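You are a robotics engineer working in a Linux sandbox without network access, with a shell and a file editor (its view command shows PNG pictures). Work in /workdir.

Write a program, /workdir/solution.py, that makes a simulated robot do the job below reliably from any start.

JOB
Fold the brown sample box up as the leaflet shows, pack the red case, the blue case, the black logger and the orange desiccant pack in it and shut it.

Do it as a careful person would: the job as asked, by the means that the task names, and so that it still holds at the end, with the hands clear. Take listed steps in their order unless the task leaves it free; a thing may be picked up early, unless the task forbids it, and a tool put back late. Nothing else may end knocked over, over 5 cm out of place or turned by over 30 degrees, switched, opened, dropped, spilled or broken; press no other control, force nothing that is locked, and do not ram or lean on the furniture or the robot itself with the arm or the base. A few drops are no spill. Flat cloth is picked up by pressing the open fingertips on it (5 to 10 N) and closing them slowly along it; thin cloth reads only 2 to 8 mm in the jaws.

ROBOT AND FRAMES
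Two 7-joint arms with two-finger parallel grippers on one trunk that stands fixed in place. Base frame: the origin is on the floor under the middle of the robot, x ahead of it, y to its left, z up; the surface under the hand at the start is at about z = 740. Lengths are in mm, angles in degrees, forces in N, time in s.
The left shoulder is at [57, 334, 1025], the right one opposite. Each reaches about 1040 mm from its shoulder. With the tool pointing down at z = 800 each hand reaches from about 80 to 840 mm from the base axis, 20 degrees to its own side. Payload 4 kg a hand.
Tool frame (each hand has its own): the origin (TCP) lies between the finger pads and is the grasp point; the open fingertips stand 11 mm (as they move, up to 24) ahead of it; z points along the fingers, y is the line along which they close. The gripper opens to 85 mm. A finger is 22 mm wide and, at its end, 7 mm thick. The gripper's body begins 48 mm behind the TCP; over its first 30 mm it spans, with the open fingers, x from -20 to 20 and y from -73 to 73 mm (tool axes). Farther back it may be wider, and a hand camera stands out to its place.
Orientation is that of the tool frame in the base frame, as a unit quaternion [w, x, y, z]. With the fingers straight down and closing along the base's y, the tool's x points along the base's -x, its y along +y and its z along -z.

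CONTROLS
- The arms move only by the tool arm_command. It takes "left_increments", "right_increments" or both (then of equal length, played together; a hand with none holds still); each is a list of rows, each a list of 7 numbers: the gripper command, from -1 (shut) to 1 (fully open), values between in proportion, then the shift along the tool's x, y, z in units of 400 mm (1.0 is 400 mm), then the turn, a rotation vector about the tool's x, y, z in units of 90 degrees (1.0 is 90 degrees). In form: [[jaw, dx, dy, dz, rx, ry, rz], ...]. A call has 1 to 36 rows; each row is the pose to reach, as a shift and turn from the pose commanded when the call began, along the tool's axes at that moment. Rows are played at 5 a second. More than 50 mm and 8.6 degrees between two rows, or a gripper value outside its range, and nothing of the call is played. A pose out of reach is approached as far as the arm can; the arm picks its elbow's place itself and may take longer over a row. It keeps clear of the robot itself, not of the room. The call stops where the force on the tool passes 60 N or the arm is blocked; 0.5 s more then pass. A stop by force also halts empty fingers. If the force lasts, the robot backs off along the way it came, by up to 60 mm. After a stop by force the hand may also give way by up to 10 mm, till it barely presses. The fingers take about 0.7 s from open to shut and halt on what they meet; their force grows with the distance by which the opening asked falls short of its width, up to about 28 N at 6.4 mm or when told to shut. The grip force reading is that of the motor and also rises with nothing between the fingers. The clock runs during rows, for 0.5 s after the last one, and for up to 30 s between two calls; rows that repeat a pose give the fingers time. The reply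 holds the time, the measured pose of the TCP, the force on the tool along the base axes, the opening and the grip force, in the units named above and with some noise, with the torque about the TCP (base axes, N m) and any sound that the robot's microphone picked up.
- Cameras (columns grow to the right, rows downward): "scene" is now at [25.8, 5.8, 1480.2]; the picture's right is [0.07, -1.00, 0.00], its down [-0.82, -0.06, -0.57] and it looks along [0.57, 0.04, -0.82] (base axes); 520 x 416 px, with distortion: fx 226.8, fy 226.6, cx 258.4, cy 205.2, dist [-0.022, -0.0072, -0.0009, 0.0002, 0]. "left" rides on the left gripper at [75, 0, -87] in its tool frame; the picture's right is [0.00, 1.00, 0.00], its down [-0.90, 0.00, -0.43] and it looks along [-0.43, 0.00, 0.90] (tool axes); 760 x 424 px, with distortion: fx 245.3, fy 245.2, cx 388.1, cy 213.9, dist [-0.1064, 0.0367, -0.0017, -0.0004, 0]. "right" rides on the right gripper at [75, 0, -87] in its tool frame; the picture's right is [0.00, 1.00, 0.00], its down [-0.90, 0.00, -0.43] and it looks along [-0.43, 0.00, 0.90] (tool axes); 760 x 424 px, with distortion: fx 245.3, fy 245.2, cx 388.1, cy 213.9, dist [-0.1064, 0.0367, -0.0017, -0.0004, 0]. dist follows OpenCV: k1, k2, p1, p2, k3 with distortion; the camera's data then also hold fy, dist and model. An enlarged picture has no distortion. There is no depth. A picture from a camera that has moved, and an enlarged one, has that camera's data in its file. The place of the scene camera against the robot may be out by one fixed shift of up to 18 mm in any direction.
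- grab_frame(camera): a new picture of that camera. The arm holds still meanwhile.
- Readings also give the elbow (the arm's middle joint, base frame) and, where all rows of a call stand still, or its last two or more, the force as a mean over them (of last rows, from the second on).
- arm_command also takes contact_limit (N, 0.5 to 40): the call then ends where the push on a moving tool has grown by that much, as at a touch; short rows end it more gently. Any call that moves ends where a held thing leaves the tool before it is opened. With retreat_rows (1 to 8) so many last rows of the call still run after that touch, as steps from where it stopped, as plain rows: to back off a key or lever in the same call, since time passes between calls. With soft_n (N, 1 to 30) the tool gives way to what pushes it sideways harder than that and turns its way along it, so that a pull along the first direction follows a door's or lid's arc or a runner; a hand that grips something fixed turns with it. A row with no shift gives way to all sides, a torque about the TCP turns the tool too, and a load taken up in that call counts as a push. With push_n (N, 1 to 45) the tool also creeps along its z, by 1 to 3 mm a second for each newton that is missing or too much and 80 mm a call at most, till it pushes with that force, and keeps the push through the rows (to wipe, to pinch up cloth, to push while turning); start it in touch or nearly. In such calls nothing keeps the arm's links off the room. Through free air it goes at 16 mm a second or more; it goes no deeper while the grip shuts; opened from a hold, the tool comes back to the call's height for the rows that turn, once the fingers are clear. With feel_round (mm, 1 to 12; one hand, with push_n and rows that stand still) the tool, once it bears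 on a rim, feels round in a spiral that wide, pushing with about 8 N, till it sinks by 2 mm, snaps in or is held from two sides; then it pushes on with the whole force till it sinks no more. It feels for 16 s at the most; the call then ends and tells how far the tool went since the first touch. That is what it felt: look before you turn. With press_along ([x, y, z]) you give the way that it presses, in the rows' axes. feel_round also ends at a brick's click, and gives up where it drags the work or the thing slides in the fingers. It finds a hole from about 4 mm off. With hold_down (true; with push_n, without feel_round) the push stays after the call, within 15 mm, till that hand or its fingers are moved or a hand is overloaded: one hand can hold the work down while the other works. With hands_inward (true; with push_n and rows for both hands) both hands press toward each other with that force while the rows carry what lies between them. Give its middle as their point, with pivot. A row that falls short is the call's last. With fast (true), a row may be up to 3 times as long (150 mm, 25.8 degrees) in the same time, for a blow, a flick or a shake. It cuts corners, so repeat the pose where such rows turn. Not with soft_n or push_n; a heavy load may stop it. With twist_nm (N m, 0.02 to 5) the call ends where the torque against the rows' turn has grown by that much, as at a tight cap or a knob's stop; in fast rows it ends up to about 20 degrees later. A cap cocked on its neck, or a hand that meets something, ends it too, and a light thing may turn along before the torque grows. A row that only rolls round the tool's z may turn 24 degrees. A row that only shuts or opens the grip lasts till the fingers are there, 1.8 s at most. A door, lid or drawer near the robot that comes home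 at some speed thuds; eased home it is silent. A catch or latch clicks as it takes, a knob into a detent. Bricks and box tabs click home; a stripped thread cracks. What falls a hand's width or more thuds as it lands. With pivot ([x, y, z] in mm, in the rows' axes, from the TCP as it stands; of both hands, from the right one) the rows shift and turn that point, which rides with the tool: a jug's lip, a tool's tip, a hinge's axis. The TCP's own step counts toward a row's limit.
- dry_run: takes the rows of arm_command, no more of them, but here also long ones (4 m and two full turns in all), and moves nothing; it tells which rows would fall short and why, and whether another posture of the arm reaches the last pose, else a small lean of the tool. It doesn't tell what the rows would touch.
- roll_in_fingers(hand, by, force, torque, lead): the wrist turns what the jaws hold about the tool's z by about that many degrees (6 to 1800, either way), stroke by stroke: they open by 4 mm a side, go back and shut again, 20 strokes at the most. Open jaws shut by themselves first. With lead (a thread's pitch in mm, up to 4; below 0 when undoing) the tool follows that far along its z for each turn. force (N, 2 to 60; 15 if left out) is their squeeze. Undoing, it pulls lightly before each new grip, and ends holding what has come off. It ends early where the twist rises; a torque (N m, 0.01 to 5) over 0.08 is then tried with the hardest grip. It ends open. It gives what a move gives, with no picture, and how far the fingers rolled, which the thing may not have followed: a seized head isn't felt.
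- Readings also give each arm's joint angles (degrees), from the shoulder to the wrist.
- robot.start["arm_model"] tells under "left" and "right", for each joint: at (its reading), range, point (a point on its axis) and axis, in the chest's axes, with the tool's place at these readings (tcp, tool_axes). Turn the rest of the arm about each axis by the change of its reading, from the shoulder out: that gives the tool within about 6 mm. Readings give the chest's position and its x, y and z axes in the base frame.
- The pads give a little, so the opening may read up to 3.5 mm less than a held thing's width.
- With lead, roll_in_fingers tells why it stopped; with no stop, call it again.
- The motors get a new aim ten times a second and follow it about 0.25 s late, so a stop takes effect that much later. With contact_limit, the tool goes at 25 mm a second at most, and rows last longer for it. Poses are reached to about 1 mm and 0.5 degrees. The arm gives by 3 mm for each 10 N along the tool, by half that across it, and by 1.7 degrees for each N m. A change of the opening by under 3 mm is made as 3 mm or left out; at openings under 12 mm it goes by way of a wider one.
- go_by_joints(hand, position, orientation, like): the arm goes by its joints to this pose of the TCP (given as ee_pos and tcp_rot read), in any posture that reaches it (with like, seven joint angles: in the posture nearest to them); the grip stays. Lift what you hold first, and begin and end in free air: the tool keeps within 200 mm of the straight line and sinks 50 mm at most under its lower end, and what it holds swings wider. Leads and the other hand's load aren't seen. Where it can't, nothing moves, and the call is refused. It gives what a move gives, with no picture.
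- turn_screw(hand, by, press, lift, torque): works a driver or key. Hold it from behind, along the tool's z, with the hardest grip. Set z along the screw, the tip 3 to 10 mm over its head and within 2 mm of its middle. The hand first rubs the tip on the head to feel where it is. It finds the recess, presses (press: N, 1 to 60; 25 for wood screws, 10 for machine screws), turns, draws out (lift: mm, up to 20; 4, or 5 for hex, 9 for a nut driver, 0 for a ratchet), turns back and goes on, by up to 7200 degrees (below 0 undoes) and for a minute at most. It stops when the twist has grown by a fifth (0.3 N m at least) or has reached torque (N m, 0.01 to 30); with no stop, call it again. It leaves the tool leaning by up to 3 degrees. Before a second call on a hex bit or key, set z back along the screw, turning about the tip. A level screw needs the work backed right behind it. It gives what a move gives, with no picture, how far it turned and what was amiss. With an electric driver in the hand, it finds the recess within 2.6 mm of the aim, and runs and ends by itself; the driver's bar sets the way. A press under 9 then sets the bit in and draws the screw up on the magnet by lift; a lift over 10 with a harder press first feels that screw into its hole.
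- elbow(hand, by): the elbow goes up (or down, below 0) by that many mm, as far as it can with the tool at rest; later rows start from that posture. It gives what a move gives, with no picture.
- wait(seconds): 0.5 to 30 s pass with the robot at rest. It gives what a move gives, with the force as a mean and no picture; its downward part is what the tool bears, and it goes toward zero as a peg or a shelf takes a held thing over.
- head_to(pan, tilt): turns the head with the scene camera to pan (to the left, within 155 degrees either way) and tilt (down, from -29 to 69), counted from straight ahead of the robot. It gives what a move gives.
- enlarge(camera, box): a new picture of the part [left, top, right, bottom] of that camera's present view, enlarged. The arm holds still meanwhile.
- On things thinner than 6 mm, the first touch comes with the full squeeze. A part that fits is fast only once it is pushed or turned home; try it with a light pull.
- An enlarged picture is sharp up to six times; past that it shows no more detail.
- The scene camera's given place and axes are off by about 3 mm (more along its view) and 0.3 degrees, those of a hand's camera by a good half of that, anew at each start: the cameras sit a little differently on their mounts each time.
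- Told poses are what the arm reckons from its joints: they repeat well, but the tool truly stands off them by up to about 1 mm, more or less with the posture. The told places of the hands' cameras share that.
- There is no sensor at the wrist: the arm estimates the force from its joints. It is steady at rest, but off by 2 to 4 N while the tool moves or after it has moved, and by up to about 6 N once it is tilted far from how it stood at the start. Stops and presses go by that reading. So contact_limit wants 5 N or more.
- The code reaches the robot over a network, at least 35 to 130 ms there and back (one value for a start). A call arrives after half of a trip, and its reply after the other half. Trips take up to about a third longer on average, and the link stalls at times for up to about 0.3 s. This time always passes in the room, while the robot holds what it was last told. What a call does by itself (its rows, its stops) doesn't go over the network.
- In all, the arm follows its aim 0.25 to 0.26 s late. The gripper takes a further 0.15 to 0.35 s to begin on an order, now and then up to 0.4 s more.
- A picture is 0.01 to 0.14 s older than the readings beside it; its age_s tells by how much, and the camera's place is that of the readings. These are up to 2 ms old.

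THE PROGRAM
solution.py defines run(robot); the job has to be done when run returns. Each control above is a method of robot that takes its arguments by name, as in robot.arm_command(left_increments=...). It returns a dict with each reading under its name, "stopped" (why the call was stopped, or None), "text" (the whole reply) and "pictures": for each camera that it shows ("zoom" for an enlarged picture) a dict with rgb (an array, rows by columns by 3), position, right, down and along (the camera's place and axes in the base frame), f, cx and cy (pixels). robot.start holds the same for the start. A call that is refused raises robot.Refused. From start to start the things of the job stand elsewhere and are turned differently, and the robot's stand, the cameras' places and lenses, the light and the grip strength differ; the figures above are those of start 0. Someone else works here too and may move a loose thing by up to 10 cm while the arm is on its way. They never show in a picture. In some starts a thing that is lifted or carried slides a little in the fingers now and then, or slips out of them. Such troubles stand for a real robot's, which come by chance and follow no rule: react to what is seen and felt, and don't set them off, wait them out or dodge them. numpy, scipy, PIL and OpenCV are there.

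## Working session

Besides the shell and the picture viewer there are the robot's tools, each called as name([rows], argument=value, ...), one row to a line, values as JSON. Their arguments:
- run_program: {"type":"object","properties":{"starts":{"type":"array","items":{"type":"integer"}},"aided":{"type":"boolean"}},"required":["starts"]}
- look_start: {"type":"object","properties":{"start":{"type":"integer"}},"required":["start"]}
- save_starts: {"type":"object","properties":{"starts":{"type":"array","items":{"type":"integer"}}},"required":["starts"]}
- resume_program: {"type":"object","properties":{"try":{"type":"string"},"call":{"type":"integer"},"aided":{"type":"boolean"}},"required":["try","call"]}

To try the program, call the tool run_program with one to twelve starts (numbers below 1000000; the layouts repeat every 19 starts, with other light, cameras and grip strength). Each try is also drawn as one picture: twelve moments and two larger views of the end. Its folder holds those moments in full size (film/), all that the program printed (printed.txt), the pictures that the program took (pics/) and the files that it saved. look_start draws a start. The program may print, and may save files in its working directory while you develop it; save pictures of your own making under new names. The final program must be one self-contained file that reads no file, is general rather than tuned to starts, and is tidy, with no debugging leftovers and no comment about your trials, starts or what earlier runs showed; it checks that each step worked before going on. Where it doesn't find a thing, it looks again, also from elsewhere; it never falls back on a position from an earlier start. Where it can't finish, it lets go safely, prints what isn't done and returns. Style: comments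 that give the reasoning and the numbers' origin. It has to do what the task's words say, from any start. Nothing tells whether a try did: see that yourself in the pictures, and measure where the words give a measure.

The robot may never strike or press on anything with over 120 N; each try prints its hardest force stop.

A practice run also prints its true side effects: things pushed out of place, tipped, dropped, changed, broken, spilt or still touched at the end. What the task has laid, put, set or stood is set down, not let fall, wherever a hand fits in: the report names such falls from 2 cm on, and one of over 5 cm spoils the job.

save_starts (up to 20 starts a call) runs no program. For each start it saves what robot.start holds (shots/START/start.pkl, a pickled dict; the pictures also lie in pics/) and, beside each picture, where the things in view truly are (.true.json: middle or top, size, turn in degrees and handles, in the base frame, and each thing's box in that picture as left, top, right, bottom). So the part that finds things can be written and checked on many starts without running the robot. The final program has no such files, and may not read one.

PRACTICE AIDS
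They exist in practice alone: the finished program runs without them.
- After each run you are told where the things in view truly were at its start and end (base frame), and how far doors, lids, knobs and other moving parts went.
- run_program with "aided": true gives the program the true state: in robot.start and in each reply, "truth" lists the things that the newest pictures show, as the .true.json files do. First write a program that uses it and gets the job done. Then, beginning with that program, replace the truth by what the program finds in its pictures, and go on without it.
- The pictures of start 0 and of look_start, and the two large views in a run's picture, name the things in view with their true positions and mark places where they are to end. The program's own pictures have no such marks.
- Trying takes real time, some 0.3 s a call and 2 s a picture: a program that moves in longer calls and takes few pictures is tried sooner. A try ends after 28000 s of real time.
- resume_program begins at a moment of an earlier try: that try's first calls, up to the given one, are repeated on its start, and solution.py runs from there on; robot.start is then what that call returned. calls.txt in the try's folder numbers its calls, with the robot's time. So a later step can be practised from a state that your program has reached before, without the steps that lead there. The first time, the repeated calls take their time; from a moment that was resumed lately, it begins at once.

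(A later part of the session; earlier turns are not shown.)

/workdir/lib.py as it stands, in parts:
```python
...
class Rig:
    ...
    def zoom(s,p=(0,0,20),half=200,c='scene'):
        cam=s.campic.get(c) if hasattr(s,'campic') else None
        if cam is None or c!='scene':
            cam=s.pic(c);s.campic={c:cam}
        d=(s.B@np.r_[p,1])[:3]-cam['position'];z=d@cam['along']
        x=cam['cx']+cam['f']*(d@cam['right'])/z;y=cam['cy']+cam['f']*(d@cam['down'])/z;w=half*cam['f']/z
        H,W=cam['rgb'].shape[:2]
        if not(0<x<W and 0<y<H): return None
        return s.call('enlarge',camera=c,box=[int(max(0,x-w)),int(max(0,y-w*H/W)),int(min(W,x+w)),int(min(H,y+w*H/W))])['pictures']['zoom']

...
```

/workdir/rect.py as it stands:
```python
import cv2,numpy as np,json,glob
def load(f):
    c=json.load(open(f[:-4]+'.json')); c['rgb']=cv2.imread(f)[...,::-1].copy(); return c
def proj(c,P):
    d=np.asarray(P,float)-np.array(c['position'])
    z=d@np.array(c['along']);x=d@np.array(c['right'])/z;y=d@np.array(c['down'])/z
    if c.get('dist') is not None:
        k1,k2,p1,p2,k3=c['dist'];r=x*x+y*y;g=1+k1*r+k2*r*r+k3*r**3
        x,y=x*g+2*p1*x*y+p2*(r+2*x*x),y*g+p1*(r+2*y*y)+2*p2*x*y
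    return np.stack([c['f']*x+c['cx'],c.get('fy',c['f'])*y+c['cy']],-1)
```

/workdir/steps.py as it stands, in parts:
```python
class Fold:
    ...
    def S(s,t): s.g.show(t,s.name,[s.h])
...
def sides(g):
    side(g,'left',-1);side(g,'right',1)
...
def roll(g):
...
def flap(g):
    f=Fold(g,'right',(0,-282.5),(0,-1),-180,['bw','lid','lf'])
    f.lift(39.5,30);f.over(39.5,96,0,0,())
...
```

View /workdir/v/a.png

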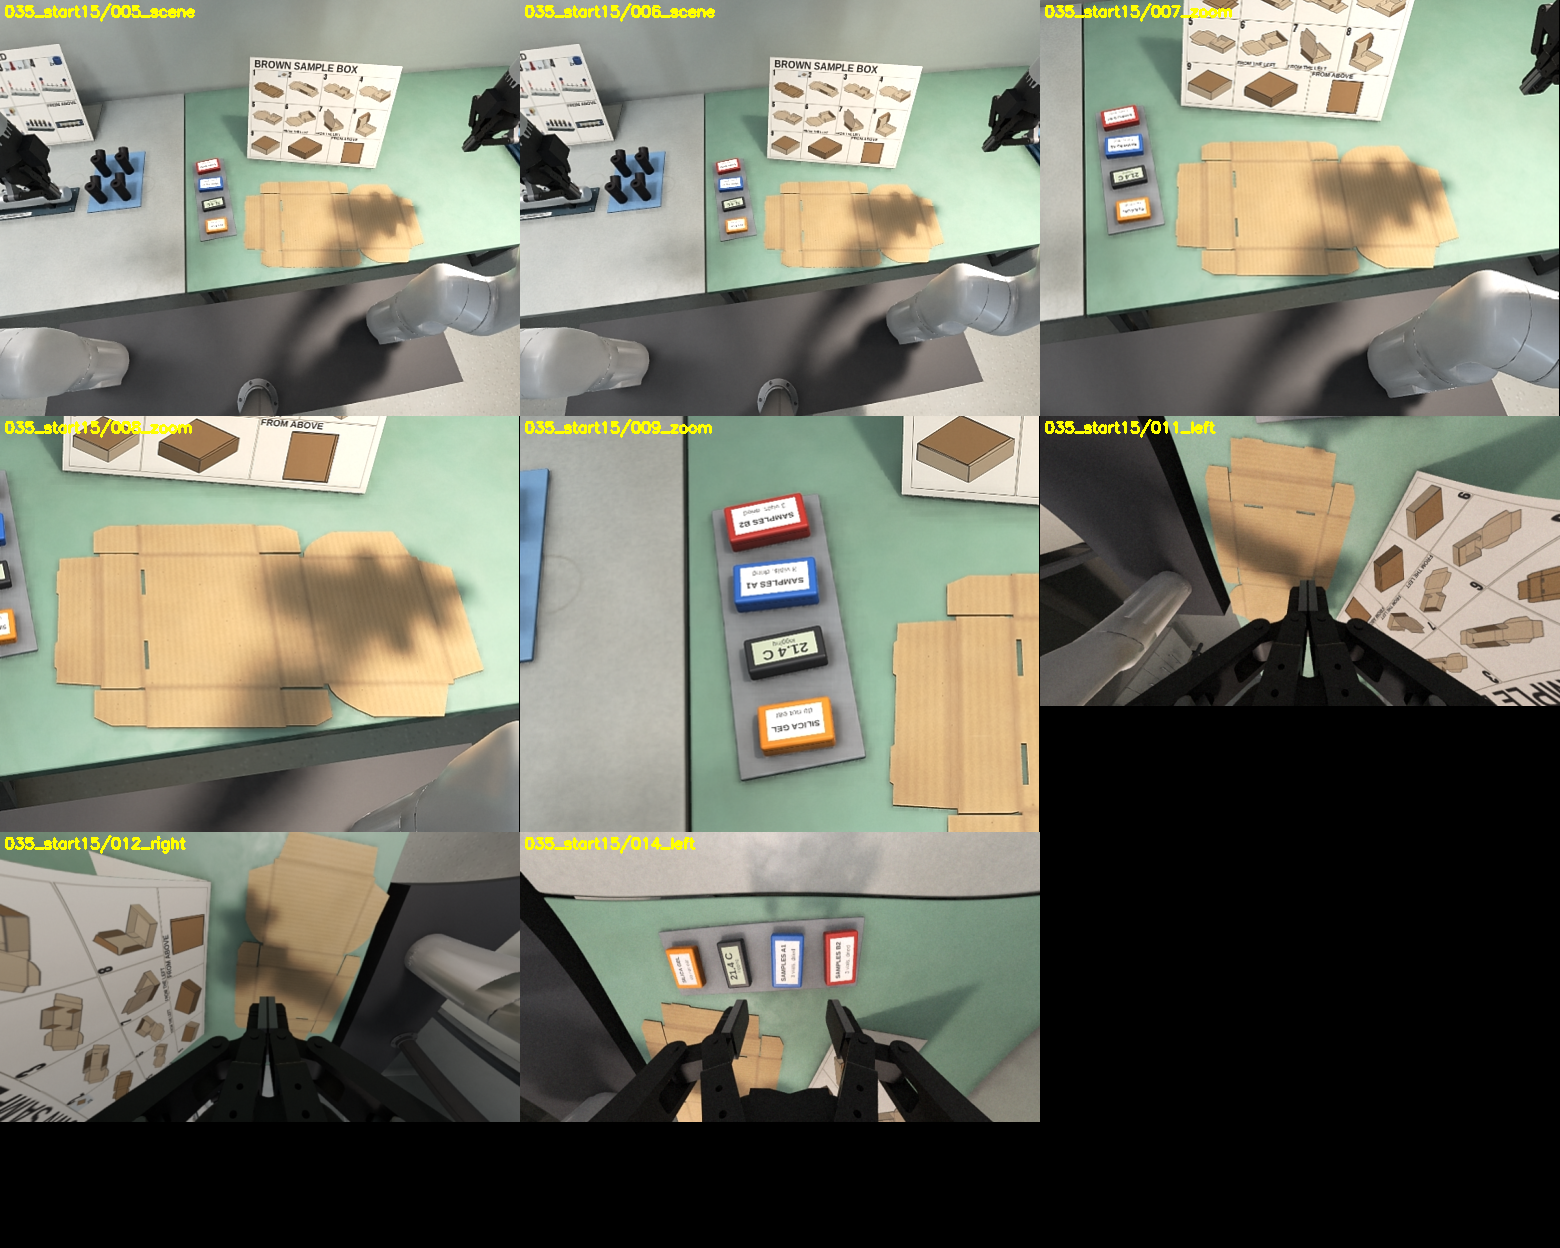

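```bash
cd /workdir && df -h . | tail -1 && cat > t1.py <<'E'
import numpy as np,cv2,glob,pickle,json
from rect import *
np.set_printoptions(suppress=True,precision=2,linewidth=200)
# colour statistics: brown (box centre), green (ring round the blank)
out=[]
for s in range(19):
  d=pickle.load(open(f'shots/{s}/start.pkl','rb'))
  T={t['name']:t for c in('scene','left','right') for t in json.load(open(f'shots/{s}/pics/000_{c}.true.json'))['things']}
  for cam,c in d['pictures'].items():
    im=cv2.blur(c['rgb'].astype(np.float32),(3,3))+4
    a=np.log(im[...,0]/im[...,1]);b=np.log(im[...,1]/im[...,2]);v=im.mean(2)
    br=(a>.08)&(b>.12)&(v>25);gr=(a<-.1)&(b>-.03)&(v>25);ot=~br&~gr&(v>90)
    f=lambda m:np.r_[np.percentile(a[m],[10,50,90]),np.percentile(b[m],[10,50,90])] if m.sum()>500 else np.full(6,np.nan)
    out.append(np.r_[f(br),f(gr),f(ot)])
out=np.array(out)
for q in(0,10,50,90,100):print(q,np.nanpercentile(out,q,axis=0).reshape(3,6).round(2).tolist())
E
python3 t1.py
```

```text
/dev/vda        252G  1.7G   80G   3% /
0 [[0.08, 0.09, 0.12, 0.13, 0.17, 0.26], [-0.33, -0.27, -0.24, -0.03, -0.01, 0.06], [-0.15, -0.11, -0.05, -0.09, -0.06, -0.0]]
10 [[0.09, 0.12, 0.15, 0.2, 0.27, 0.29], [-0.31, -0.25, -0.19, -0.0, 0.05, 0.09], [-0.1, -0.07, -0.01, -0.06, -0.03, 0.02]]
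50 [[0.11, 0.15, 0.19, 0.23, 0.3, 0.33], [-0.26, -0.21, -0.14, 0.07, 0.12, 0.15], [-0.08, -0.04, 0.01, -0.01, 0.02, 0.06]]
90 [[0.14, 0.2, 0.23, 0.27, 0.34, 0.37], [-0.22, -0.15, -0.11, 0.14, 0.16, 0.19], [-0.04, 0.0, 0.05, 0.04, 0.07, 0.12]]
100 [[0.16, 0.23, 0.29, 0.32, 0.39, 0.44], [-0.16, -0.12, -0.1, 0.23, 0.27, 0.28], [0.0, 0.03, 0.08, 0.1, 0.15, 0.18]]
```

View /workdir/v/flat.png

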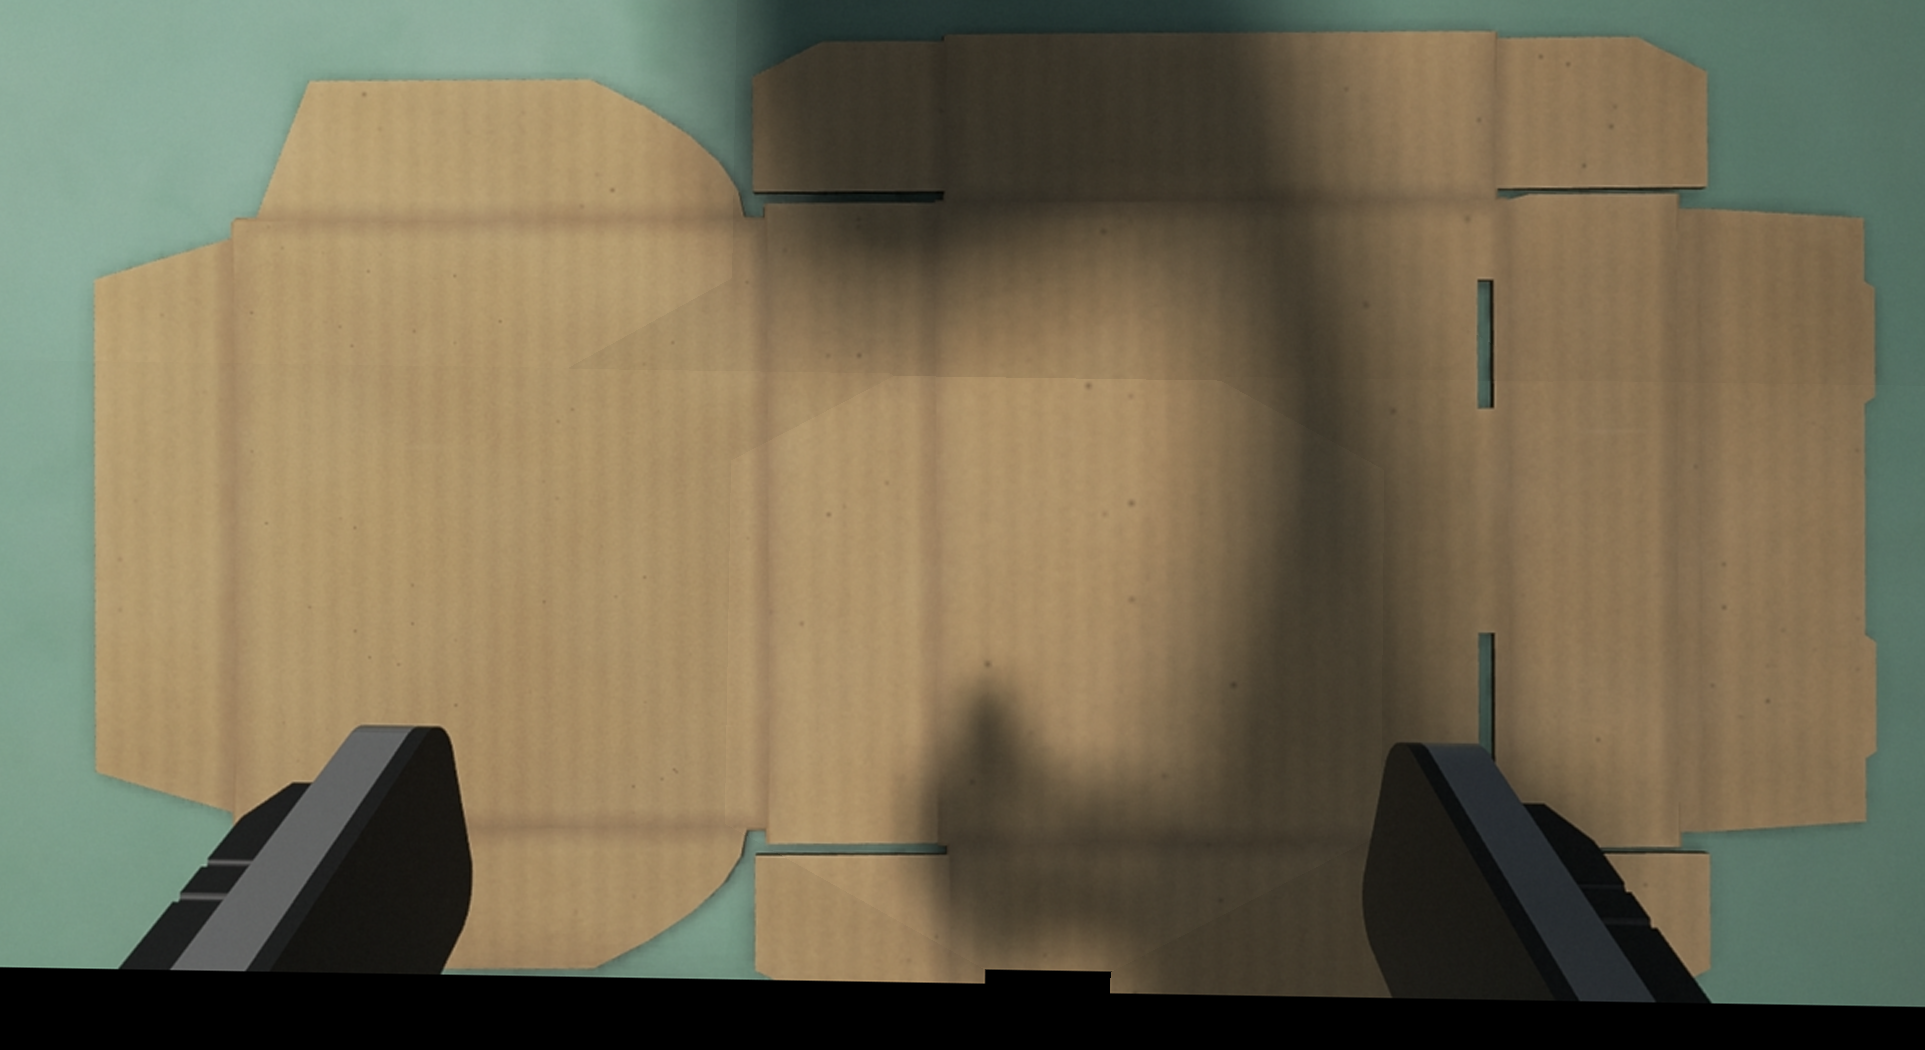

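```bash
mkdir -p /workdir/src && cd /workdir/src && cat > a_geometry.py <<'E'
"""Fold the brown sample box, pack the four goods in it and shut it.

Lengths are in mm, angles in degrees, forces in N.  The box frame has its origin
on the table under the middle of the base; v points to the front wall (the
robot's left) and u away from the robot.
"""
import cv2
import numpy as np
from scipy.spatial.transform import Rotation

TABLE_Z = 740.0
HANDS = ('left', 'right')
SIDE = {'left': 1, 'right': -1}          # which way along v each hand's shoulder lies
OTHER = {'left': 'right', 'right': 'left'}
inv = np.linalg.inv
norm = np.linalg.norm


class Failed(Exception):
    """A step did not work and cannot be made good."""


def sin(deg):
    return np.sin(np.radians(deg))


def cos(deg):
    return np.cos(np.radians(deg))


def wrap(deg, period=360):
    return (deg + period / 2) % period - period / 2


def turn(axis, deg):
    axis = np.asarray(axis, float)
    return cv2.Rodrigues(axis * (np.radians(deg) / norm(axis)))[0]


def frame(point=(0, 0, 0), axes=np.eye(3)):
    m = np.eye(4)
    m[:3, :3], m[:3, 3] = axes, point
    return m


def flat_frame(x, y, yaw, z=TABLE_Z):
    return frame((x, y, z), turn((0, 0, 1), yaw))


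def carry(m, points):
    return np.asarray(points, float) @ m[:3, :3].T + m[:3, 3]


def rect(u0, u1, v0, v1):
    return [(u0, v0), (u1, v0), (u1, v1), (u0, v1)]


# ---------------------------------------------------------------- the blank
# Measured from rectified close-ups of the flat blank.  Each panel is
# (parent, a point on its crease, the way it lies from the crease, outline).
CARD = 3.0
PANELS = {
    'base': (None, None, None, rect(-91.5, 91.5, -81.5, 81.5)),
    'front wall': ('base', (0, 81.5), (0, 1), rect(-93, 93, 81.5, 129.5)),
    'wall top': ('front wall', (0, 129.5), (0, 1), rect(-89, 89, 129.5, 136.5)),
    'inner wall': ('wall top', (0, 136.5), (0, 1),
                   [(-89, 136.5), (89, 136.5), (86, 183.3), (-86, 183.3)]),
    'back wall': ('base', (0, -81.5), (0, -1), rect(-91.5, 91.5, -130, -81.5)),
    'lid': ('back wall', (0, -130), (0, -1), rect(-87.5, 87.5, -282.5, -130)),
    'flap': ('lid', (0, -282.5), (0, -1), [(-82, -282.5), (82, -282.5), (70, -322), (-70, -322)]),
}
END = {-1: 'near', 1: 'far'}
for _s, _end in END.items():
    PANELS[f'{_end} side'] = ('base', (91.5 * _s, 0), (_s, 0), rect(91.5 * _s, 140 * _s, -78.3, 78.3))
    for _e, _name, _tip in ((1, 'front', 138.5), (-1, 'back', 133.5)):
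        PANELS[f'{_end} {_name} ear'] = (
            f'{_end} side', (0, 78.3 * _e), (0, _e),
            [(u * _s, v * _e) for u, v in
             ((94.5, 78.3), (138, 78.3), (138, _tip - 19), (128, _tip), (94.5, _tip))])
    PANELS[f'{_end} wing'] = (
        'lid', (87.5 * _s, 0), (_s, 0),
        [(u * _s, v) for u, v in ((87.5, -276), (126.5, -261), (126.5, -180.5), (118, -163.7),
                                  (109, -149.4), (102, -142), (95.7, -138.6), (87.5, -136.5))])


def outline_samples(outline, step=7.0):
    """Points along an outline, each with the edge's direction and its outward normal."""
    corners = np.array(outline, float)
    rows = []
    for a, b in zip(corners, np.roll(corners, -1, 0)):
        length = norm(b - a)
        along = (b - a) / length
        out = np.array([along[1], -along[0]])
        out *= np.sign(out @ (a - corners.mean(0)))
        n = max(1, round(length / step))
        rows += [np.r_[a + (b - a) * (i + .5) / n, along, out] for i in range(n)]
    return np.array(rows)


class Box:
    """Where the box stands and how far each crease is folded."""

    SAMPLES = {name: outline_samples(p[3]) for name, p in PANELS.items()}
    # The inner wall's two tabs (u 33 to 68) stand 3 mm proud of the modelled edge.
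    _s = SAMPLES['inner wall']
    SAMPLES['inner wall'] = _s[(_s[:, 1] < 183) | (np.abs(np.abs(_s[:, 0]) - 50) > 21)]

    def __init__(self):
        self.values = dict.fromkeys(['x', 'y', 'yaw', *list(PANELS)[1:]], 0.0)
        self.lid_down = False      # lid pressed on the table: the tray tips up instead

    def __getitem__(self, key):
        return self.values[key]

    def __setitem__(self, key, value):
        self.values[key] = float(value)

    def frame(self):
        return flat_frame(self['x'], self['y'], self['yaw'])

    def panel_frames(self):
        """For each panel, the map from the flat blank's coordinates to the base frame."""
        frames = {'base': np.eye(4)}
        for name, (parent, crease, out, _) in PANELS.items():
            if parent:
                axes = turn((out[1], -out[0], 0), self[name])
                pivot = np.array([*crease, CARD / 2])
                frames[name] = frames[parent] @ frame(pivot - axes @ pivot, axes)
        root = self.frame() @ (inv(frames['back wall']) if self.lid_down else np.eye(4))
        return {name: root @ m for name, m in frames.items()}

    def solids(self):
        """Each panel as a cloud of points on the rims of its two faces."""
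        clouds = {}
        for name, m in self.panel_frames().items():
            rim = np.r_[PANELS[name][3], self.SAMPLES[name][::2, :2]]
            clouds[name] = carry(m, np.r_[np.c_[rim, 0 * rim[:, 0]], np.c_[rim, 0 * rim[:, 0] + CARD]])
        return clouds

    def edges(self):
        """Rim points on the lower face, the step to the upper face, and the rim's two directions."""
        parts = []
        for name, m in self.panel_frames().items():
            s = self.SAMPLES[name]
            parts.append([s[:, :2] @ m[:3, :2].T + m[:3, 3], np.tile(m[:3, 2] * CARD, (len(s), 1)),
                          s[:, 2:4] @ m[:3, :2].T, s[:, 4:6] @ m[:3, :2].T])
        return np.concatenate(parts, axis=1)


def hangs_on(name, crease):
    return name is not None and (name == crease or hangs_on(PANELS[name][0], crease))


E
cat > b_vision.py <<'E'
# ---------------------------------------------------------------- pictures
class Camera:
    """What has been learnt about one camera: its mounting error and its colour cast."""

    def __init__(self, shift_sd, turn_sd):
        self.values = dict.fromkeys(range(6), 0.0)     # shift and turn, in its own axes
        self.sd = [shift_sd] * 3 + [turn_sd] * 3
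        self.green = None

    def fix(self):
        v = np.array(list(self.values.values()))
        return frame(v[:3], cv2.Rodrigues(np.radians(v[3:]))[0])


class View:
    """One picture, free of distortion, with its pixels sorted into card, table and the rest."""

    def __init__(self, picture, camera):
        self.camera = camera
        self.focal = np.array([picture['f'], picture.get('fy') or picture['f']], float)
        self.centre = np.array([picture['cx'], picture['cy']], float)
        self.told = frame(picture['position'],
                          np.transpose([picture['right'], picture['down'], picture['along']]))
        rgb = np.asarray(picture['rgb'], np.float32)
        if picture.get('dist') is not None:
            k = np.eye(3)
            k[0, 0], k[1, 1], k[:2, 2] = *self.focal, self.centre
            rgb = cv2.undistort(rgb, k, np.array(picture['dist'], float))
        self.rgb = cv2.GaussianBlur(rgb, (0, 0), .7)
        self.shape = rgb.shape[:2]
        # Log ratios of the channels hardly change with shade; the offset calms dark pixels.
        r, g, b = np.moveaxis(np.log(self.rgb + 6), 2, 0)
        red, yellow = r - g, g - b
        if camera.green is None:
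            table = (yellow - red > .18) & (red < -.06) & (g > 4)
            camera.green = np.median(red[table]), np.median(yellow[table])
        # Relative to the table, grey lies at (0.17, -0.10) and the card at (0.36, 0.18).
        self.red, self.yellow = red - camera.green[0], yellow - camera.green[1]
        self.warmth = self.red + self.yellow
        self.card = (self.warmth > .28) & (self.red > .19) & (self.red < .8) & (self.yellow < .7)
        self.table = (self.yellow - self.red > -.12) & (self.red < .1) & (self.warmth < .2)
        self.score = self.card.astype(np.float32) - self.table

    def pose(self):
        return self.told @ self.camera.fix()

    def project(self, points):
        """Pixel positions and depths."""
        p = carry(inv(self.pose()), points)
        return p[..., :2] / np.maximum(p[..., 2:], 1) * self.focal + self.centre, p[..., 2]

    def sample(self, image, pixels):
        pixels = np.float32(pixels)
        return cv2.remap(np.float32(image), pixels[..., 0], pixels[..., 1], cv2.INTER_LINEAR)

    def paint(self, clouds):
        """The silhouette of some convex solids."""
        mask = np.zeros(self.shape, np.uint8)
        for cloud in clouds:
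            pixels, depth = self.project(cloud)
            pixels = pixels[depth > 15]
            if len(pixels) > 2:
                cv2.fillConvexPoly(mask, cv2.convexHull(np.int32(np.round(pixels * 8))), 1, shift=3)
        return mask


# The patch of table that is mapped from above: rows run along x, columns along y.
CELL = 4.0
GRID = np.stack(np.meshgrid(np.arange(120, 900, CELL), np.arange(-760, 440, CELL), [TABLE_Z + CARD],
                            indexing='ij'), -1)[:, :, 0]


def from_above(view, image):
    return view.sample(image, view.project(GRID)[0])


def match_outline(view, box, reach):
    """Where the box's outline truly runs: steps from card to table within `reach` mm of the model."""
    low, up, along, out = box.edges()
    pixels, depth = view.project(low)
    way = view.project(low + along)[0] - pixels
    normal = way[:, ::-1] * [1, -1] / (norm(way, axis=1, keepdims=True) + 1e-9)
    normal *= np.sign(np.sum(normal * (view.project(low + out)[0] - pixels), 1))[:, None]
    # Of the card's two faces, the one that shows farther out makes the outline.
    upper = np.sum(normal * (view.project(low + up)[0] - pixels), 1) > 0
    pixels = view.project(low + up * upper[:, None])[0]
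    beyond = view.sample(view.paint(box.solids().values()),
                         pixels[:, None] + normal[:, None] * np.array([2, 4, 7])[:, None])
    keep = np.flatnonzero((depth > 30) & (beyond.max(1) < .3) & (pixels > 0).all(1)
                          & (pixels < view.shape[::-1]).all(1))
    if not len(keep):
        return None
    mm = depth[keep] / view.focal[0]                      # size of a pixel at each point
    steps = np.arange(-34, 35)
    line = pixels[keep, None] + normal[keep, None] * steps[:, None]
    card, table, warmth = (view.sample(i, line) for i in (view.card, view.table, view.warmth))
    # Card 2 to 4 pixels inside and table 3 to 5 outside leaves room for blur and contact shadow.
    k = np.arange(5, len(steps) - 6)
    inside, outside = (sum(a[:, k + i] for i in r) / 3 for a, r in
                       ((card, (-4, -3, -2)), (table, (3, 4, 5))))
    half = sum(warmth[:, k + i] for i in (-3, -2, 3, 4)) / 4
    a, b = warmth[:, k] - half, warmth[:, k + 1] - half
    offset = steps[k] + a / np.maximum(a - b, 1e-6)
    good = ((inside > .8) & (outside > .8) & (a >= 0) & (b < 0)
            & (np.abs(offset) < np.maximum(reach / mm, 2)[:, None]))
    best = np.argmin(np.where(good, np.abs(offset), 99), 1)
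    rows = np.flatnonzero(good.any(1))
    index = keep[rows]
    found = pixels[index] + normal[index] * offset[rows, best[rows]][:, None]
    return view, index, upper[index, None], normal[index], found, mm[rows]


def least_squares(unknowns, residuals, scale):
    """One robust Gauss-Newton step.  An unknown is (dict, key, expected value, spread)."""
    r = residuals()
    jacobian = np.zeros((len(r), len(unknowns)))
    for i, (values, key, _, _) in enumerate(unknowns):
        values[key] += .05
        jacobian[:, i] = (residuals() - r) / .05
        values[key] -= .05
    # Neighbouring edge points err together, so each counts as if good to only 2 mm.
    weight = 1 / (1 + (r / scale) ** 2) / 2 ** 2
    prior = np.array([1 / sd ** 2 for *_, sd in unknowns])
    pull = np.array([values[key] - expected for values, key, expected, _ in unknowns])
    cover = inv(jacobian.T * weight @ jacobian + np.diag(prior))
    for (values, key, _, _), step in zip(unknowns, cover @ (jacobian.T * weight @ r + prior * pull)):
        values[key] -= step
    return r, np.sqrt(np.diag(cover))


def fit_box(views, box, creases=(), cameras=(), reach=16):
    """Fits the model's outline to the pictures; tells whether that pins the box down."""
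    unknowns = [(box.values, key, box[key], sd) for key, sd in (('x', 20), ('y', 20), ('yaw', 8))]
    unknowns += [(box.values, name, box[name], sd) for name, sd in dict(creases).items()]
    unknowns += [(c.values, i, 0, c.sd[i]) for c in cameras for i in range(6)]
    for reach in (reach, reach, 10, 6, 4, 3):
        matches = [m for m in (match_outline(v, box, reach) for v in views) if m]
        if sum(len(m[1]) for m in matches) < 15:
            return False

        def residuals():
            low, up = box.edges()[:2]
            return np.concatenate([
                np.sum((view.project(low[i] + up[i] * upper)[0] - found) * normal, 1) * mm
                for view, i, upper, normal, found, mm in matches])

        for _ in range(2):
            r, spread = least_squares(unknowns, residuals, reach / 4)
    box.quality = len(r), np.median(np.abs(r)), spread
    return np.median(np.abs(r)) < 1 and max(spread[:2]) < 1.5 and spread[2] < .8


def misfit(view, box):
    """The share of the box's visible silhouette that shows table instead of card."""
    mask = view.paint(box.solids().values()) > 0
    return view.table[mask].sum() / max(1, (view.table | view.card)[mask].sum())


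def search_box(view, box, turns):
    """Coarse search: slides the model's silhouette, seen from above, over the whole table."""
    seen = from_above(view, view.score)
    start, best = dict(box.values), (0, box['x'], box['y'], box['yaw'])
    for angle in turns:
        box['yaw'] = start['yaw'] + angle
        shape = from_above(view, view.paint(box.solids().values()))
        col, row, w, h = cv2.boundingRect(np.uint8(shape > .5))
        if w and h:
            _, score, _, at = cv2.minMaxLoc(
                cv2.matchTemplate(seen, shape[row:row + h, col:col + w], cv2.TM_CCORR))
            best = max(best, (score, start['x'] + (at[1] - row) * CELL,
                              start['y'] + (at[0] - col) * CELL, box['yaw']))
    _, box['x'], box['y'], box['yaw'] = best
    return best[0] * CELL ** 2


def scan_crease(views, box, crease, angles):
    """For each angle, the area (mm2) of card less that of table which the crease's panels explain."""
    clouds, before = box.solids(), box[crease]
    moving = [name for name in clouds if hangs_on(name, crease)]
    spare = []
    for view in views:
        fixed = view.paint(c for name, c in clouds.items() if name not in moving)
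        depth = norm(clouds[crease].mean(0) - view.pose()[:3, 3])
        spare.append(view.score * (1 - fixed) * (depth / view.focal[0]) ** 2)
    scores = []
    for box[crease] in angles:
        clouds = box.solids()
        scores.append(sum(float(np.sum(s[view.paint(clouds[name] for name in moving) > 0]))
                          for view, s in zip(views, spare)))
    box[crease] = before
    return np.array(scores)


E
cd .. && cat > t2.py <<'E'
import pickle,glob,time,sys
exec(open('src/a_geometry.py').read()+open('src/b_vision.py').read())
np.set_printoptions(suppress=True,precision=2,linewidth=200)
def draw(v,box):
    im=np.uint8(v.rgb.clip(0,255))[...,::-1].copy()
    m=v.paint(box.solids().values());cs,_=cv2.findContours(m,cv2.RETR_LIST,cv2.CHAIN_APPROX_NONE);cv2.drawContours(im,cs,-1,(255,0,255),1)
    r=match_outline(v,box,3)
    if r:
        for p in r[4]: cv2.circle(im,tuple(np.int32(p+.5)),2,(0,255,255),-1)
    return im
if __name__=='__main__':
  for f in sorted(glob.glob('runs/035*/D.pkl')):
    D=pickle.load(open(f,'rb'));C={'scene':Camera(12,.3),'left':Camera(1.7,.17),'right':Camera(1.7,.17)}
    t0=time.time()
    sc=View(D['scene'][0],C['scene']);b=Box();b['x'],b['y']=460,-120
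    s=search_box(sc,b,range(0,360,5));t=D['scene'][1]['box']
    print(f,'truth',t['centre'][:2],wrap(t['yaw']+180),'coarse',b['x'],b['y'],wrap(b['yaw']),s,time.time()-t0)
    V={k:View(D[k][0],C[c]) for k,c in(('box','scene'),('left','left'),('right','right'))}
    for k,v in V.items():
        t0=time.time();ok=fit_box([v],b,reach=25);print('  ',k,ok,np.array([b['x'],b['y'],wrap(b['yaw'])]),b.quality,round(time.time()-t0,2))
    t0=time.time();ok=fit_box(V.values(),b,cameras=C.values(),reach=25);print('   all',ok,np.array([b['x'],b['y'],wrap(b['yaw'])]),b.quality[:2],b.quality[2][:3],round(time.time()-t0,2))
    for k,c in C.items():print('     ',k,np.array(list(c.values.values())),np.array(c.green))
  cv2.imwrite('v/a.png',np.hstack([draw(v,b)[:416] for v in V.values()]))
E
python3 t2.py
```

```text
runs/035_start15/D.pkl truth [358.0, -205.0] -8.0 coarse 368.0 -208.0 -10.0 123436.6875 0.5009276866912842
   box False [ 365.14 -212.03   -7.46] (155, np.float64(1.180574479003945), array([0.35, 0.45, 0.13])) 0.07
   left True [ 359.09 -207.45   -7.96] (125, np.float64(0.3899359075345177), array([0.25, 0.35, 0.12])) 0.07
   right True [ 357.01 -204.79   -7.96] (150, np.float64(0.46925151940459525), array([0.24, 0.39, 0.1 ])) 0.07
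   all True [ 358.11 -205.5    -7.99] (474, np.float64(0.30831337606979775)) [1.4  1.34 0.13] 0.32
      scene [ 5.36  7.41  5.45  0.01 -0.3   0.1 ] [-0.16  0.13]
      left [-0.55 -0.56 -1.28  0.12 -0.05  0.02] [-0.15  0.14]
      right [-0.64 -1.22 -0.16 -0.07 -0.04  0.01] [-0.17  0.12]
runs/035_start6/D.pkl truth [362.0, -241.0] 16.0 coarse 364.0 -248.0 15.0 125135.671875 0.5045526027679443
   box True [ 361.23 -251.43   15.82] (151, np.float64(0.8678755144473492), array([0.37, 0.46, 0.12])) 0.07
   left True [ 364.75 -243.73   16.41] (143, np.float64(0.9444165123678443), array([0.34, 0.42, 0.12])) 0.07
   right True [ 363.62 -243.61   16.54] (146, np.float64(0.651246885600117), array([0.28, 0.37, 0.12])) 0.07
   all True [ 364.08 -243.79   16.38] (491, np.float64(0.35207430653569666)) [1.39 1.34 0.12] 0.32
      scene [ 1.95 -2.91  9.68 -0.06 -0.28 -0.06] [-0.19  0.13]
      left [-0.32  1.71 -3.24 -0.09 -0.05 -0.02] [-0.2   0.14]
      right [-0.17 -1.38  1.21 -0.02 -0.02  0.08] [-0.17  0.12]
runs/035_start9/D.pkl truth [458.0, -215.0] -11.0 coarse 456.0 -212.0 -10.0 125477.2734375 0.4982762336730957
   box True [ 453.77 -214.64  -10.68] (193, np.float64(0.6286150074210458), array([0.26, 0.4 , 0.11])) 0.07
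   left False [ 460.12 -214.69  -10.76] (123, np.float64(1.0144906631086574), array([0.35, 0.39, 0.13])) 0.07
   right True [ 459.34 -216.74  -10.6 ] (134, np.float64(0.5439806566576084), array([0.26, 0.42, 0.1 ])) 0.07
   all True [ 460.31 -215.56  -10.7 ] (451, np.float64(0.3415882332501782)) [1.42 1.35 0.13] 0.33
      scene [ 3.68 -1.43  8.95  0.27 -0.07 -0.05] [-0.16  0.16]
      left [-0.6   1.68 -1.93 -0.07 -0.    0.02] [-0.18  0.14]
      right [-0.49  0.05  0.48 -0.13 -0.06  0.03] [-0.17  0.15]
```

View /workdir/v/a.png

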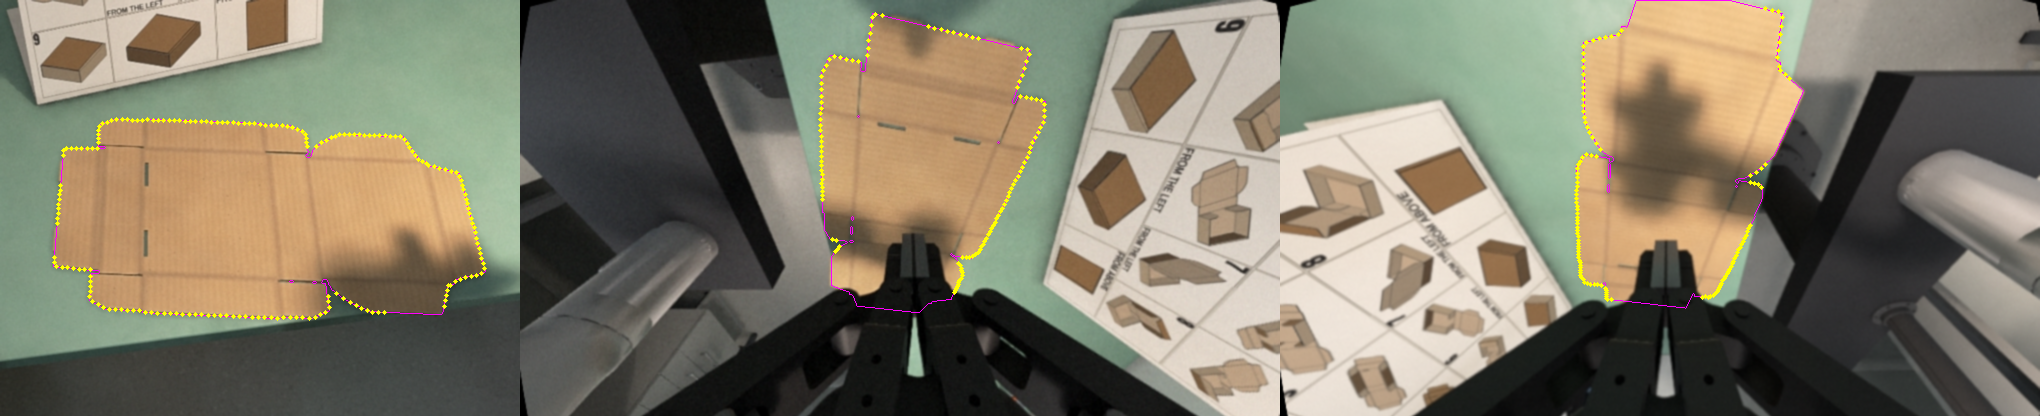

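```bash
cd /workdir && cat > t3.py <<'E'
import pickle,glob,json
exec(open('src/a_geometry.py').read()+open('src/b_vision.py').read())
np.set_printoptions(suppress=True,precision=2,linewidth=200)
N=('red case','blue case','black logger','orange desiccant pack')
tiles=[];S={n:[] for n in N}
for f in sorted(glob.glob('runs/035*/D.pkl')):
    D=pickle.load(open(f,'rb'));print(f,D['left'][2]['left_joint angles'],D['over'][2]['left_joint angles'],D['left'][2]['right_joint angles'])
    for k in('over','goods'):
        v=View(D[k][0],Camera(1,1));row=[]
        for n in N:
            t=D[k][1].get(n) or D['scene'][1][n];M=flat_frame(*t['centre'][:2],t['yaw'],t['foot_top_z'][1])
            G=np.stack(np.meshgrid(np.arange(-50,50,.5),np.arange(-35,35,.5),[0]),-1)[:,:,0]
            px=v.project(carry(M,G))[0];row.append(v.sample(v.rgb,px))
        tiles.append(np.hstack(row))
cv2.imwrite('v/a.png',np.uint8(np.vstack(tiles).clip(0,255))[...,::-1])
for s in range(19):
  d=pickle.load(open(f'shots/{s}/start.pkl','rb'))
  for cam in('left','right'):
    v=View(d['pictures'][cam],Camera(1,1))
    for t in json.load(open(f'shots/{s}/pics/000_{cam}.true.json'))['things']:
        if t['name'] in N:
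            L,W,H=t['size'];M=flat_frame(*t['centre'][:2],t['yaw'],t['foot_top_z'][1])
            px=v.project(carry(M,[[(x,y,0) for x in(-L/2+3.5,L/2-3.5) for y in np.linspace(-W/3,W/3,5)]+[(x,y,0) for y in(-W/2+3,W/2-3) for x in np.linspace(-L/3,L/3,5)]]))[0]
            if (px<3).any() or (px>np.array(v.shape[::-1])-3).any(): continue
            br=v.rgb.mean(2);ref=np.median(br[v.table])
            S[t['name']].append([np.median(v.sample(i,px)) for i in(v.red,v.yellow,br/ref)])
for n in N: print(n,len(S[n]),np.percentile(S[n],[0,10,50,90,100],axis=0).T.round(2).tolist())
E
python3 t3.py
```

```text
runs/035_start15/D.pkl [41.8, 34.4, -10.8, 70.7, -0.1, 68.1, -140.6] [26.4, 37.9, -5.4, 83.5, 3.7, 58.8, -122.5] [-24.0, 13.9, -6.4, 102.4, -8.4, 67.2, -69.0]
runs/035_start6/D.pkl [47.8, 37.6, -4.5, 64.4, -3.8, 70.8, -140.2] [26.4, 51.2, -1.3, 56.3, 0.7, 72.8, -117.4] [-50.4, 18.6, -35.0, 99.7, 0.9, 67.7, -73.8]
runs/035_start9/D.pkl [37.5, 38.3, -17.6, 64.9, 4.7, 70.5, -141.8] [13.1, 54.1, -12.1, 51.5, 9.9, 75.4, -112.7] [-41.6, 19.8, -30.4, 97.2, 0.2, 67.7, -77.7]
red case 34 [[0.17, 0.46, 0.72, 0.94, 1.12], [-0.11, -0.09, -0.07, -0.04, -0.02], [0.24, 0.64, 0.79, 0.95, 1.09]]
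blue case 36 [[-0.26, -0.18, -0.04, 0.05, 0.13], [-0.63, -0.57, -0.45, -0.33, -0.24], [0.56, 0.66, 0.85, 0.97, 1.11]]
black logger 38 [[0.07, 0.13, 0.15, 0.17, 0.23], [-0.14, -0.12, -0.1, -0.05, -0.01], [0.33, 0.39, 0.52, 0.76, 1.14]]
orange desiccant pack 37 [[0.31, 0.36, 0.5, 0.63, 0.66], [-0.02, 0.07, 0.23, 0.51, 0.59], [0.63, 0.79, 0.93, 1.03, 1.2]]
```

View /workdir/v/a.png

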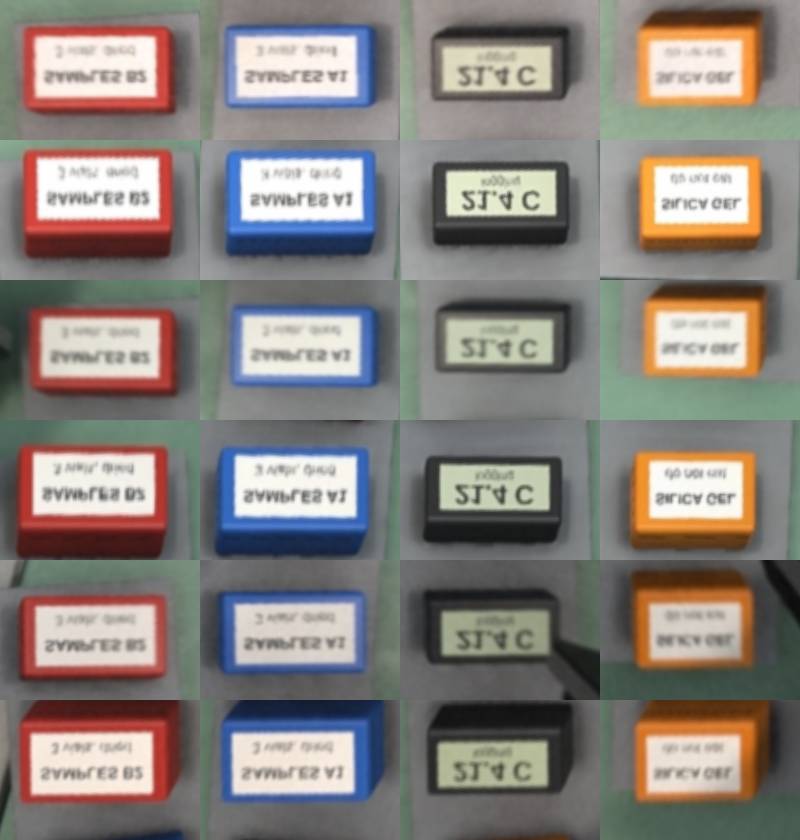

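```bash
cd /workdir && python3 - <<'E'
import pickle,glob
for s in range(19):
    d=pickle.load(open(f'shots/{s}/start.pkl','rb'));print(s,[round(a) for a in d['left_joint angles']],[round(a) for a in d['right_joint angles']])
for f in sorted(glob.glob('runs/035*/D.pkl')):
    D=pickle.load(open(f,'rb'));s=D['scene'][2];print(s['left_joint angles'],s['right_joint angles'],s['left_elbow'],s['right_elbow'])
E
```

```text
0 [-34, 28, -64, 88, 25, 80, 148] [5, 22, -34, 83, 12, 79, 140]
1 [-40, 30, -73, 90, 28, 82, 146] [10, 34, -28, 74, 16, 75, 143]
2 [-27, 31, -59, 92, 28, 73, 143] [-6, 34, -44, 80, 23, 75, 141]
3 [-4, 12, -32, 88, 7, 81, 152] [-10, 20, -49, 84, 15, 83, 141]
4 [-34, 42, -69, 80, 39, 84, 146] [-18, 32, -56, 84, 27, 78, 141]
5 [27, 26, 45, 87, -19, 74, -159] [-4, 35, -43, 81, 24, 74, 140]
6 [17, 22, -22, 75, 8, 84, 141] [-42, 37, -84, 90, 37, 86, 137]
7 [-5, 30, -37, 84, 18, 72, 146] [-27, 44, -63, 79, 38, 80, 144]
8 [-30, 27, -60, 90, 24, 77, 148] [-16, 30, -52, 82, 24, 79, 144]
9 [-12, 24, -36, 89, 15, 71, 154] [-39, 31, -78, 83, 31, 90, 143]
10 [-37, 25, -66, 85, 23, 84, 151] [-13, 31, -51, 77, 24, 83, 143]
11 [-9, 27, -42, 77, 18, 82, 148] [-9, 31, -46, 78, 22, 80, 144]
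12 [-20, 22, -40, 94, 15, 70, 157] [0, 20, -38, 86, 13, 77, 141]
13 [-4, 32, -39, 83, 20, 72, 144] [-33, 39, -64, 80, 35, 82, 150]
14 [-4, 20, -22, 85, 7, 77, 161] [-10, 31, -49, 75, 23, 84, 143]
15 [2, 31, -32, 76, 16, 77, 146] [-14, 33, -51, 84, 26, 75, 140]
16 [-15, 24, -40, 86, 15, 76, 154] [-26, 27, -53, 93, 23, 72, 148]
17 [32, 31, 61, 84, -27, 81, -150] [1, 21, -38, 84, 13, 79, 140]
18 [-11, 24, -35, 89, 14, 72, 154] [-14, 32, -50, 84, 25, 75, 142]
[5.1, -3.4, 5.2, 109.1, 0.2, 74.2, -90.2] [-29.7, 3.4, 1.9, 102.3, -0.1, 74.5, -58.6] [37.3, 338.0, 1445.0] [79.0, -346.9, 1445.0]
[9.6, -3.4, 9.1, 109.2, 0.7, 74.1, -90.8] [-56.4, 4.4, -26.8, 101.9, 2.2, 74.0, -61.0] [36.9, 339.0, 1445.0] [71.1, -358.1, 1444.8]
[-3.6, -2.9, -2.9, 108.7, -0.3, 74.3, -89.3] [-51.3, 4.0, -21.1, 102.0, 1.4, 74.1, -60.2] [37.9, 334.0, 1445.1] [72.1, -355.0, 1445.0]
```

```bash
cd /workdir/src && cat > c_goods.py <<'E'
# ---------------------------------------------------------------- the goods
# Length, width, height, and the place (u, v) that each gets in the box.  Two rows 16 mm
# apart leave room for a finger; 11 mm or more stay free for the lid's wings and flap.
GOODS = {
    'red case': (74, 42, 19, (34, -31)),
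    'orange pack': (60, 40, 18, (-41, -31)),
    'blue case': (74, 42, 19, (37, 27)),
    'black logger': (68, 34, 17, (-41, 27)),
}
BOARD_Z = TABLE_Z + 6


def has_colour(name, rim, label):
    """Tells the goods apart by the (red, yellow) log ratios of their rims and labels."""
    red, yellow = rim
    if name == 'red case':
        return (red > .45) & (yellow < .12)
    if name == 'orange pack':
        return (red > .35) & (yellow > .2)
    if name == 'blue case':
        return (red < .1) & (yellow < -.28)
    return (np.hypot(red - .17, yellow + .1) < .17) & (label[1] - label[0] > -.16)


def find_label(view, name, middle, span, cell, yaws, floor):
    """The best (contrast, x, y, yaw) of a thing's label within `span` mm of `middle`.

    Every one of the goods has a pale label 7 mm in from its ends and 5.7 mm in from its
    sides.  The picture is laid flat at the height of that label, turned to each yaw, and
    the step in lightness is measured across all four borders.
    """
    length, width, height, _ = GOODS[name]
    half = length / 2 - 7, width / 2 - 5.7
    light = np.log(view.rgb.min(2) + 6)
    steps = np.arange(-round((span + length / 2) / cell), round((span + length / 2) / cell) + 1) * cell
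    plane = np.stack(np.meshgrid(steps, steps, [0], indexing='ij'), -1)[:, :, 0]
    near = np.hypot(plane[..., 0], plane[..., 1]) <= span
    best = (0, 0, 0, 0)
    for yaw in yaws:
        points = carry(flat_frame(*middle, yaw, floor + height), plane)
        pixels = view.project(points)[0]
        images = view.sample(np.dstack([light, view.red, view.yellow]), pixels)
        rims, labels = [], []
        for axis in (0, 1):
            size = [2 * round(1 / cell) + 1] * 2
            size[axis] = 2 * round(.8 * half[1 - axis] / cell) + 1
            band = cv2.blur(images, tuple(size))
            for sign in (-1, 1):
                rims.append(np.roll(band, sign * round((half[axis] + 2) / cell), axis))
                labels.append(np.roll(band, sign * round((half[axis] - 2) / cell), axis))
        contrast = np.array(labels)[..., 0] - np.array(rims)[..., 0]
        colours = (np.moveaxis(np.mean(bands, 0)[..., 1:], 2, 0) for bands in (rims, labels))
        score = np.prod(contrast.clip(0), 0) ** .25 * near * has_colour(name, *colours)
        at = np.unravel_index(np.argmax(score), score.shape)
        best = max(best, (score[at], *points[at][:2], yaw))
    return best


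def find_thing(view, name, middle, span, floor):
    """(x, y, yaw) of one of the goods, or None."""
    score, x, y, yaw = find_label(view, name, middle, span, 2, range(0, 180, 10), floor)
    if score > .12:
        score, x, y, yaw = find_label(view, name, (x, y), 5, .5, yaw + np.arange(-8, 9), floor)
    return (x, y, yaw) if score > .22 else None


E
cd .. && cat > t4.py <<'E'
import pickle,glob,json,time
exec(open('src/a_geometry.py').read()+open('src/b_vision.py').read()+open('src/c_goods.py').read())
np.set_printoptions(suppress=True,precision=2,linewidth=200)
N={'red case':'red case','blue case':'blue case','black logger':'black logger','orange desiccant pack':'orange pack'}
for f in sorted(glob.glob('runs/035*/D.pkl')):
    D=pickle.load(open(f,'rb'));C={'scene':Camera(12,.3),'left':Camera(1.7,.17),'right':Camera(1.7,.17)}
    sc=View(D['scene'][0],C['scene']);b=Box();b['x'],b['y']=460,-120;search_box(sc,b,range(0,360,5))
    V={k:View(D[k][0],C[c]) for k,c in(('box','scene'),('left','left'),('right','right'))};fit_box(V.values(),b,cameras=C.values(),reach=25)
    for k,c in(('over','left'),('goods','scene'),('wide','scene')):
        v=View(D[k][0],C[c]);o=k
        for n,m in N.items():
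            t=D['scene'][1][n];t0=time.time()
            s,x,y,yaw=find_label(v,m,(560,130),330,2,range(0,180,10),746);dt=time.time()-t0
            s2,x,y,yaw=find_label(v,m,(x,y),5,.5,yaw+np.arange(-8,9),746)
            o+=f" | {s:.2f} {s2:.2f} {x-t['centre'][0]:.1f} {y-t['centre'][1]:.1f} {wrap(yaw-t['yaw'],180):.0f}"
        print(o,round(dt,2))
E
python3 t4.py
```

```text
over | 1.00 1.09 1.5 -1.2 0 | 0.70 0.69 1.5 -1.0 -1 | 0.32 0.31 330.9 115.1 10 | 0.75 0.91 -0.0 -1.0 0 0.5
goods | 1.13 1.22 1.0 -1.4 0 | 1.06 1.14 1.0 -0.5 0 | 0.77 1.06 -0.1 -0.1 0 | 0.99 1.18 -0.0 -0.5 0 0.47
wide | 0.68 0.70 1.5 -0.7 0 | 0.73 0.70 1.5 -0.5 -1 | 0.17 0.19 243.8 -137.9 -80 | 0.56 0.65 0.5 -0.5 0 0.46
over | 0.96 1.11 2.0 -2.4 0 | 0.86 0.84 2.1 -1.9 0 | 0.55 0.64 315.2 110.2 76 | 0.84 1.04 2.2 -2.3 0 0.46
goods | 1.05 1.30 2.6 -2.0 0 | 1.26 1.25 2.2 -1.5 0 | 0.82 1.13 2.7 -2.3 0 | 1.16 1.32 1.8 -1.7 0 0.47
wide | 0.73 0.77 3.0 -1.5 1 | 0.78 0.77 2.7 -1.5 1 | 0.16 0.15 -93.5 62.2 1 | 0.63 0.72 2.3 -1.3 1 0.35
over | 0.96 0.99 1.9 0.4 0 | 0.81 0.88 1.9 0.3 -1 | 0.71 0.89 2.1 -0.0 -1 | 0.94 1.14 2.4 -0.4 -1 0.37
goods | 1.15 1.25 2.4 0.3 0 | 1.11 1.16 2.9 0.4 -1 | 0.85 1.04 2.9 0.7 -1 | 0.87 1.19 2.7 0.6 0 0.4
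wide | 0.69 0.70 3.3 1.0 0 | 0.65 0.63 3.1 0.9 0 | 0.47 0.57 3.5 1.1 0 | 0.32 0.39 1.2 0.2 13 0.5
```

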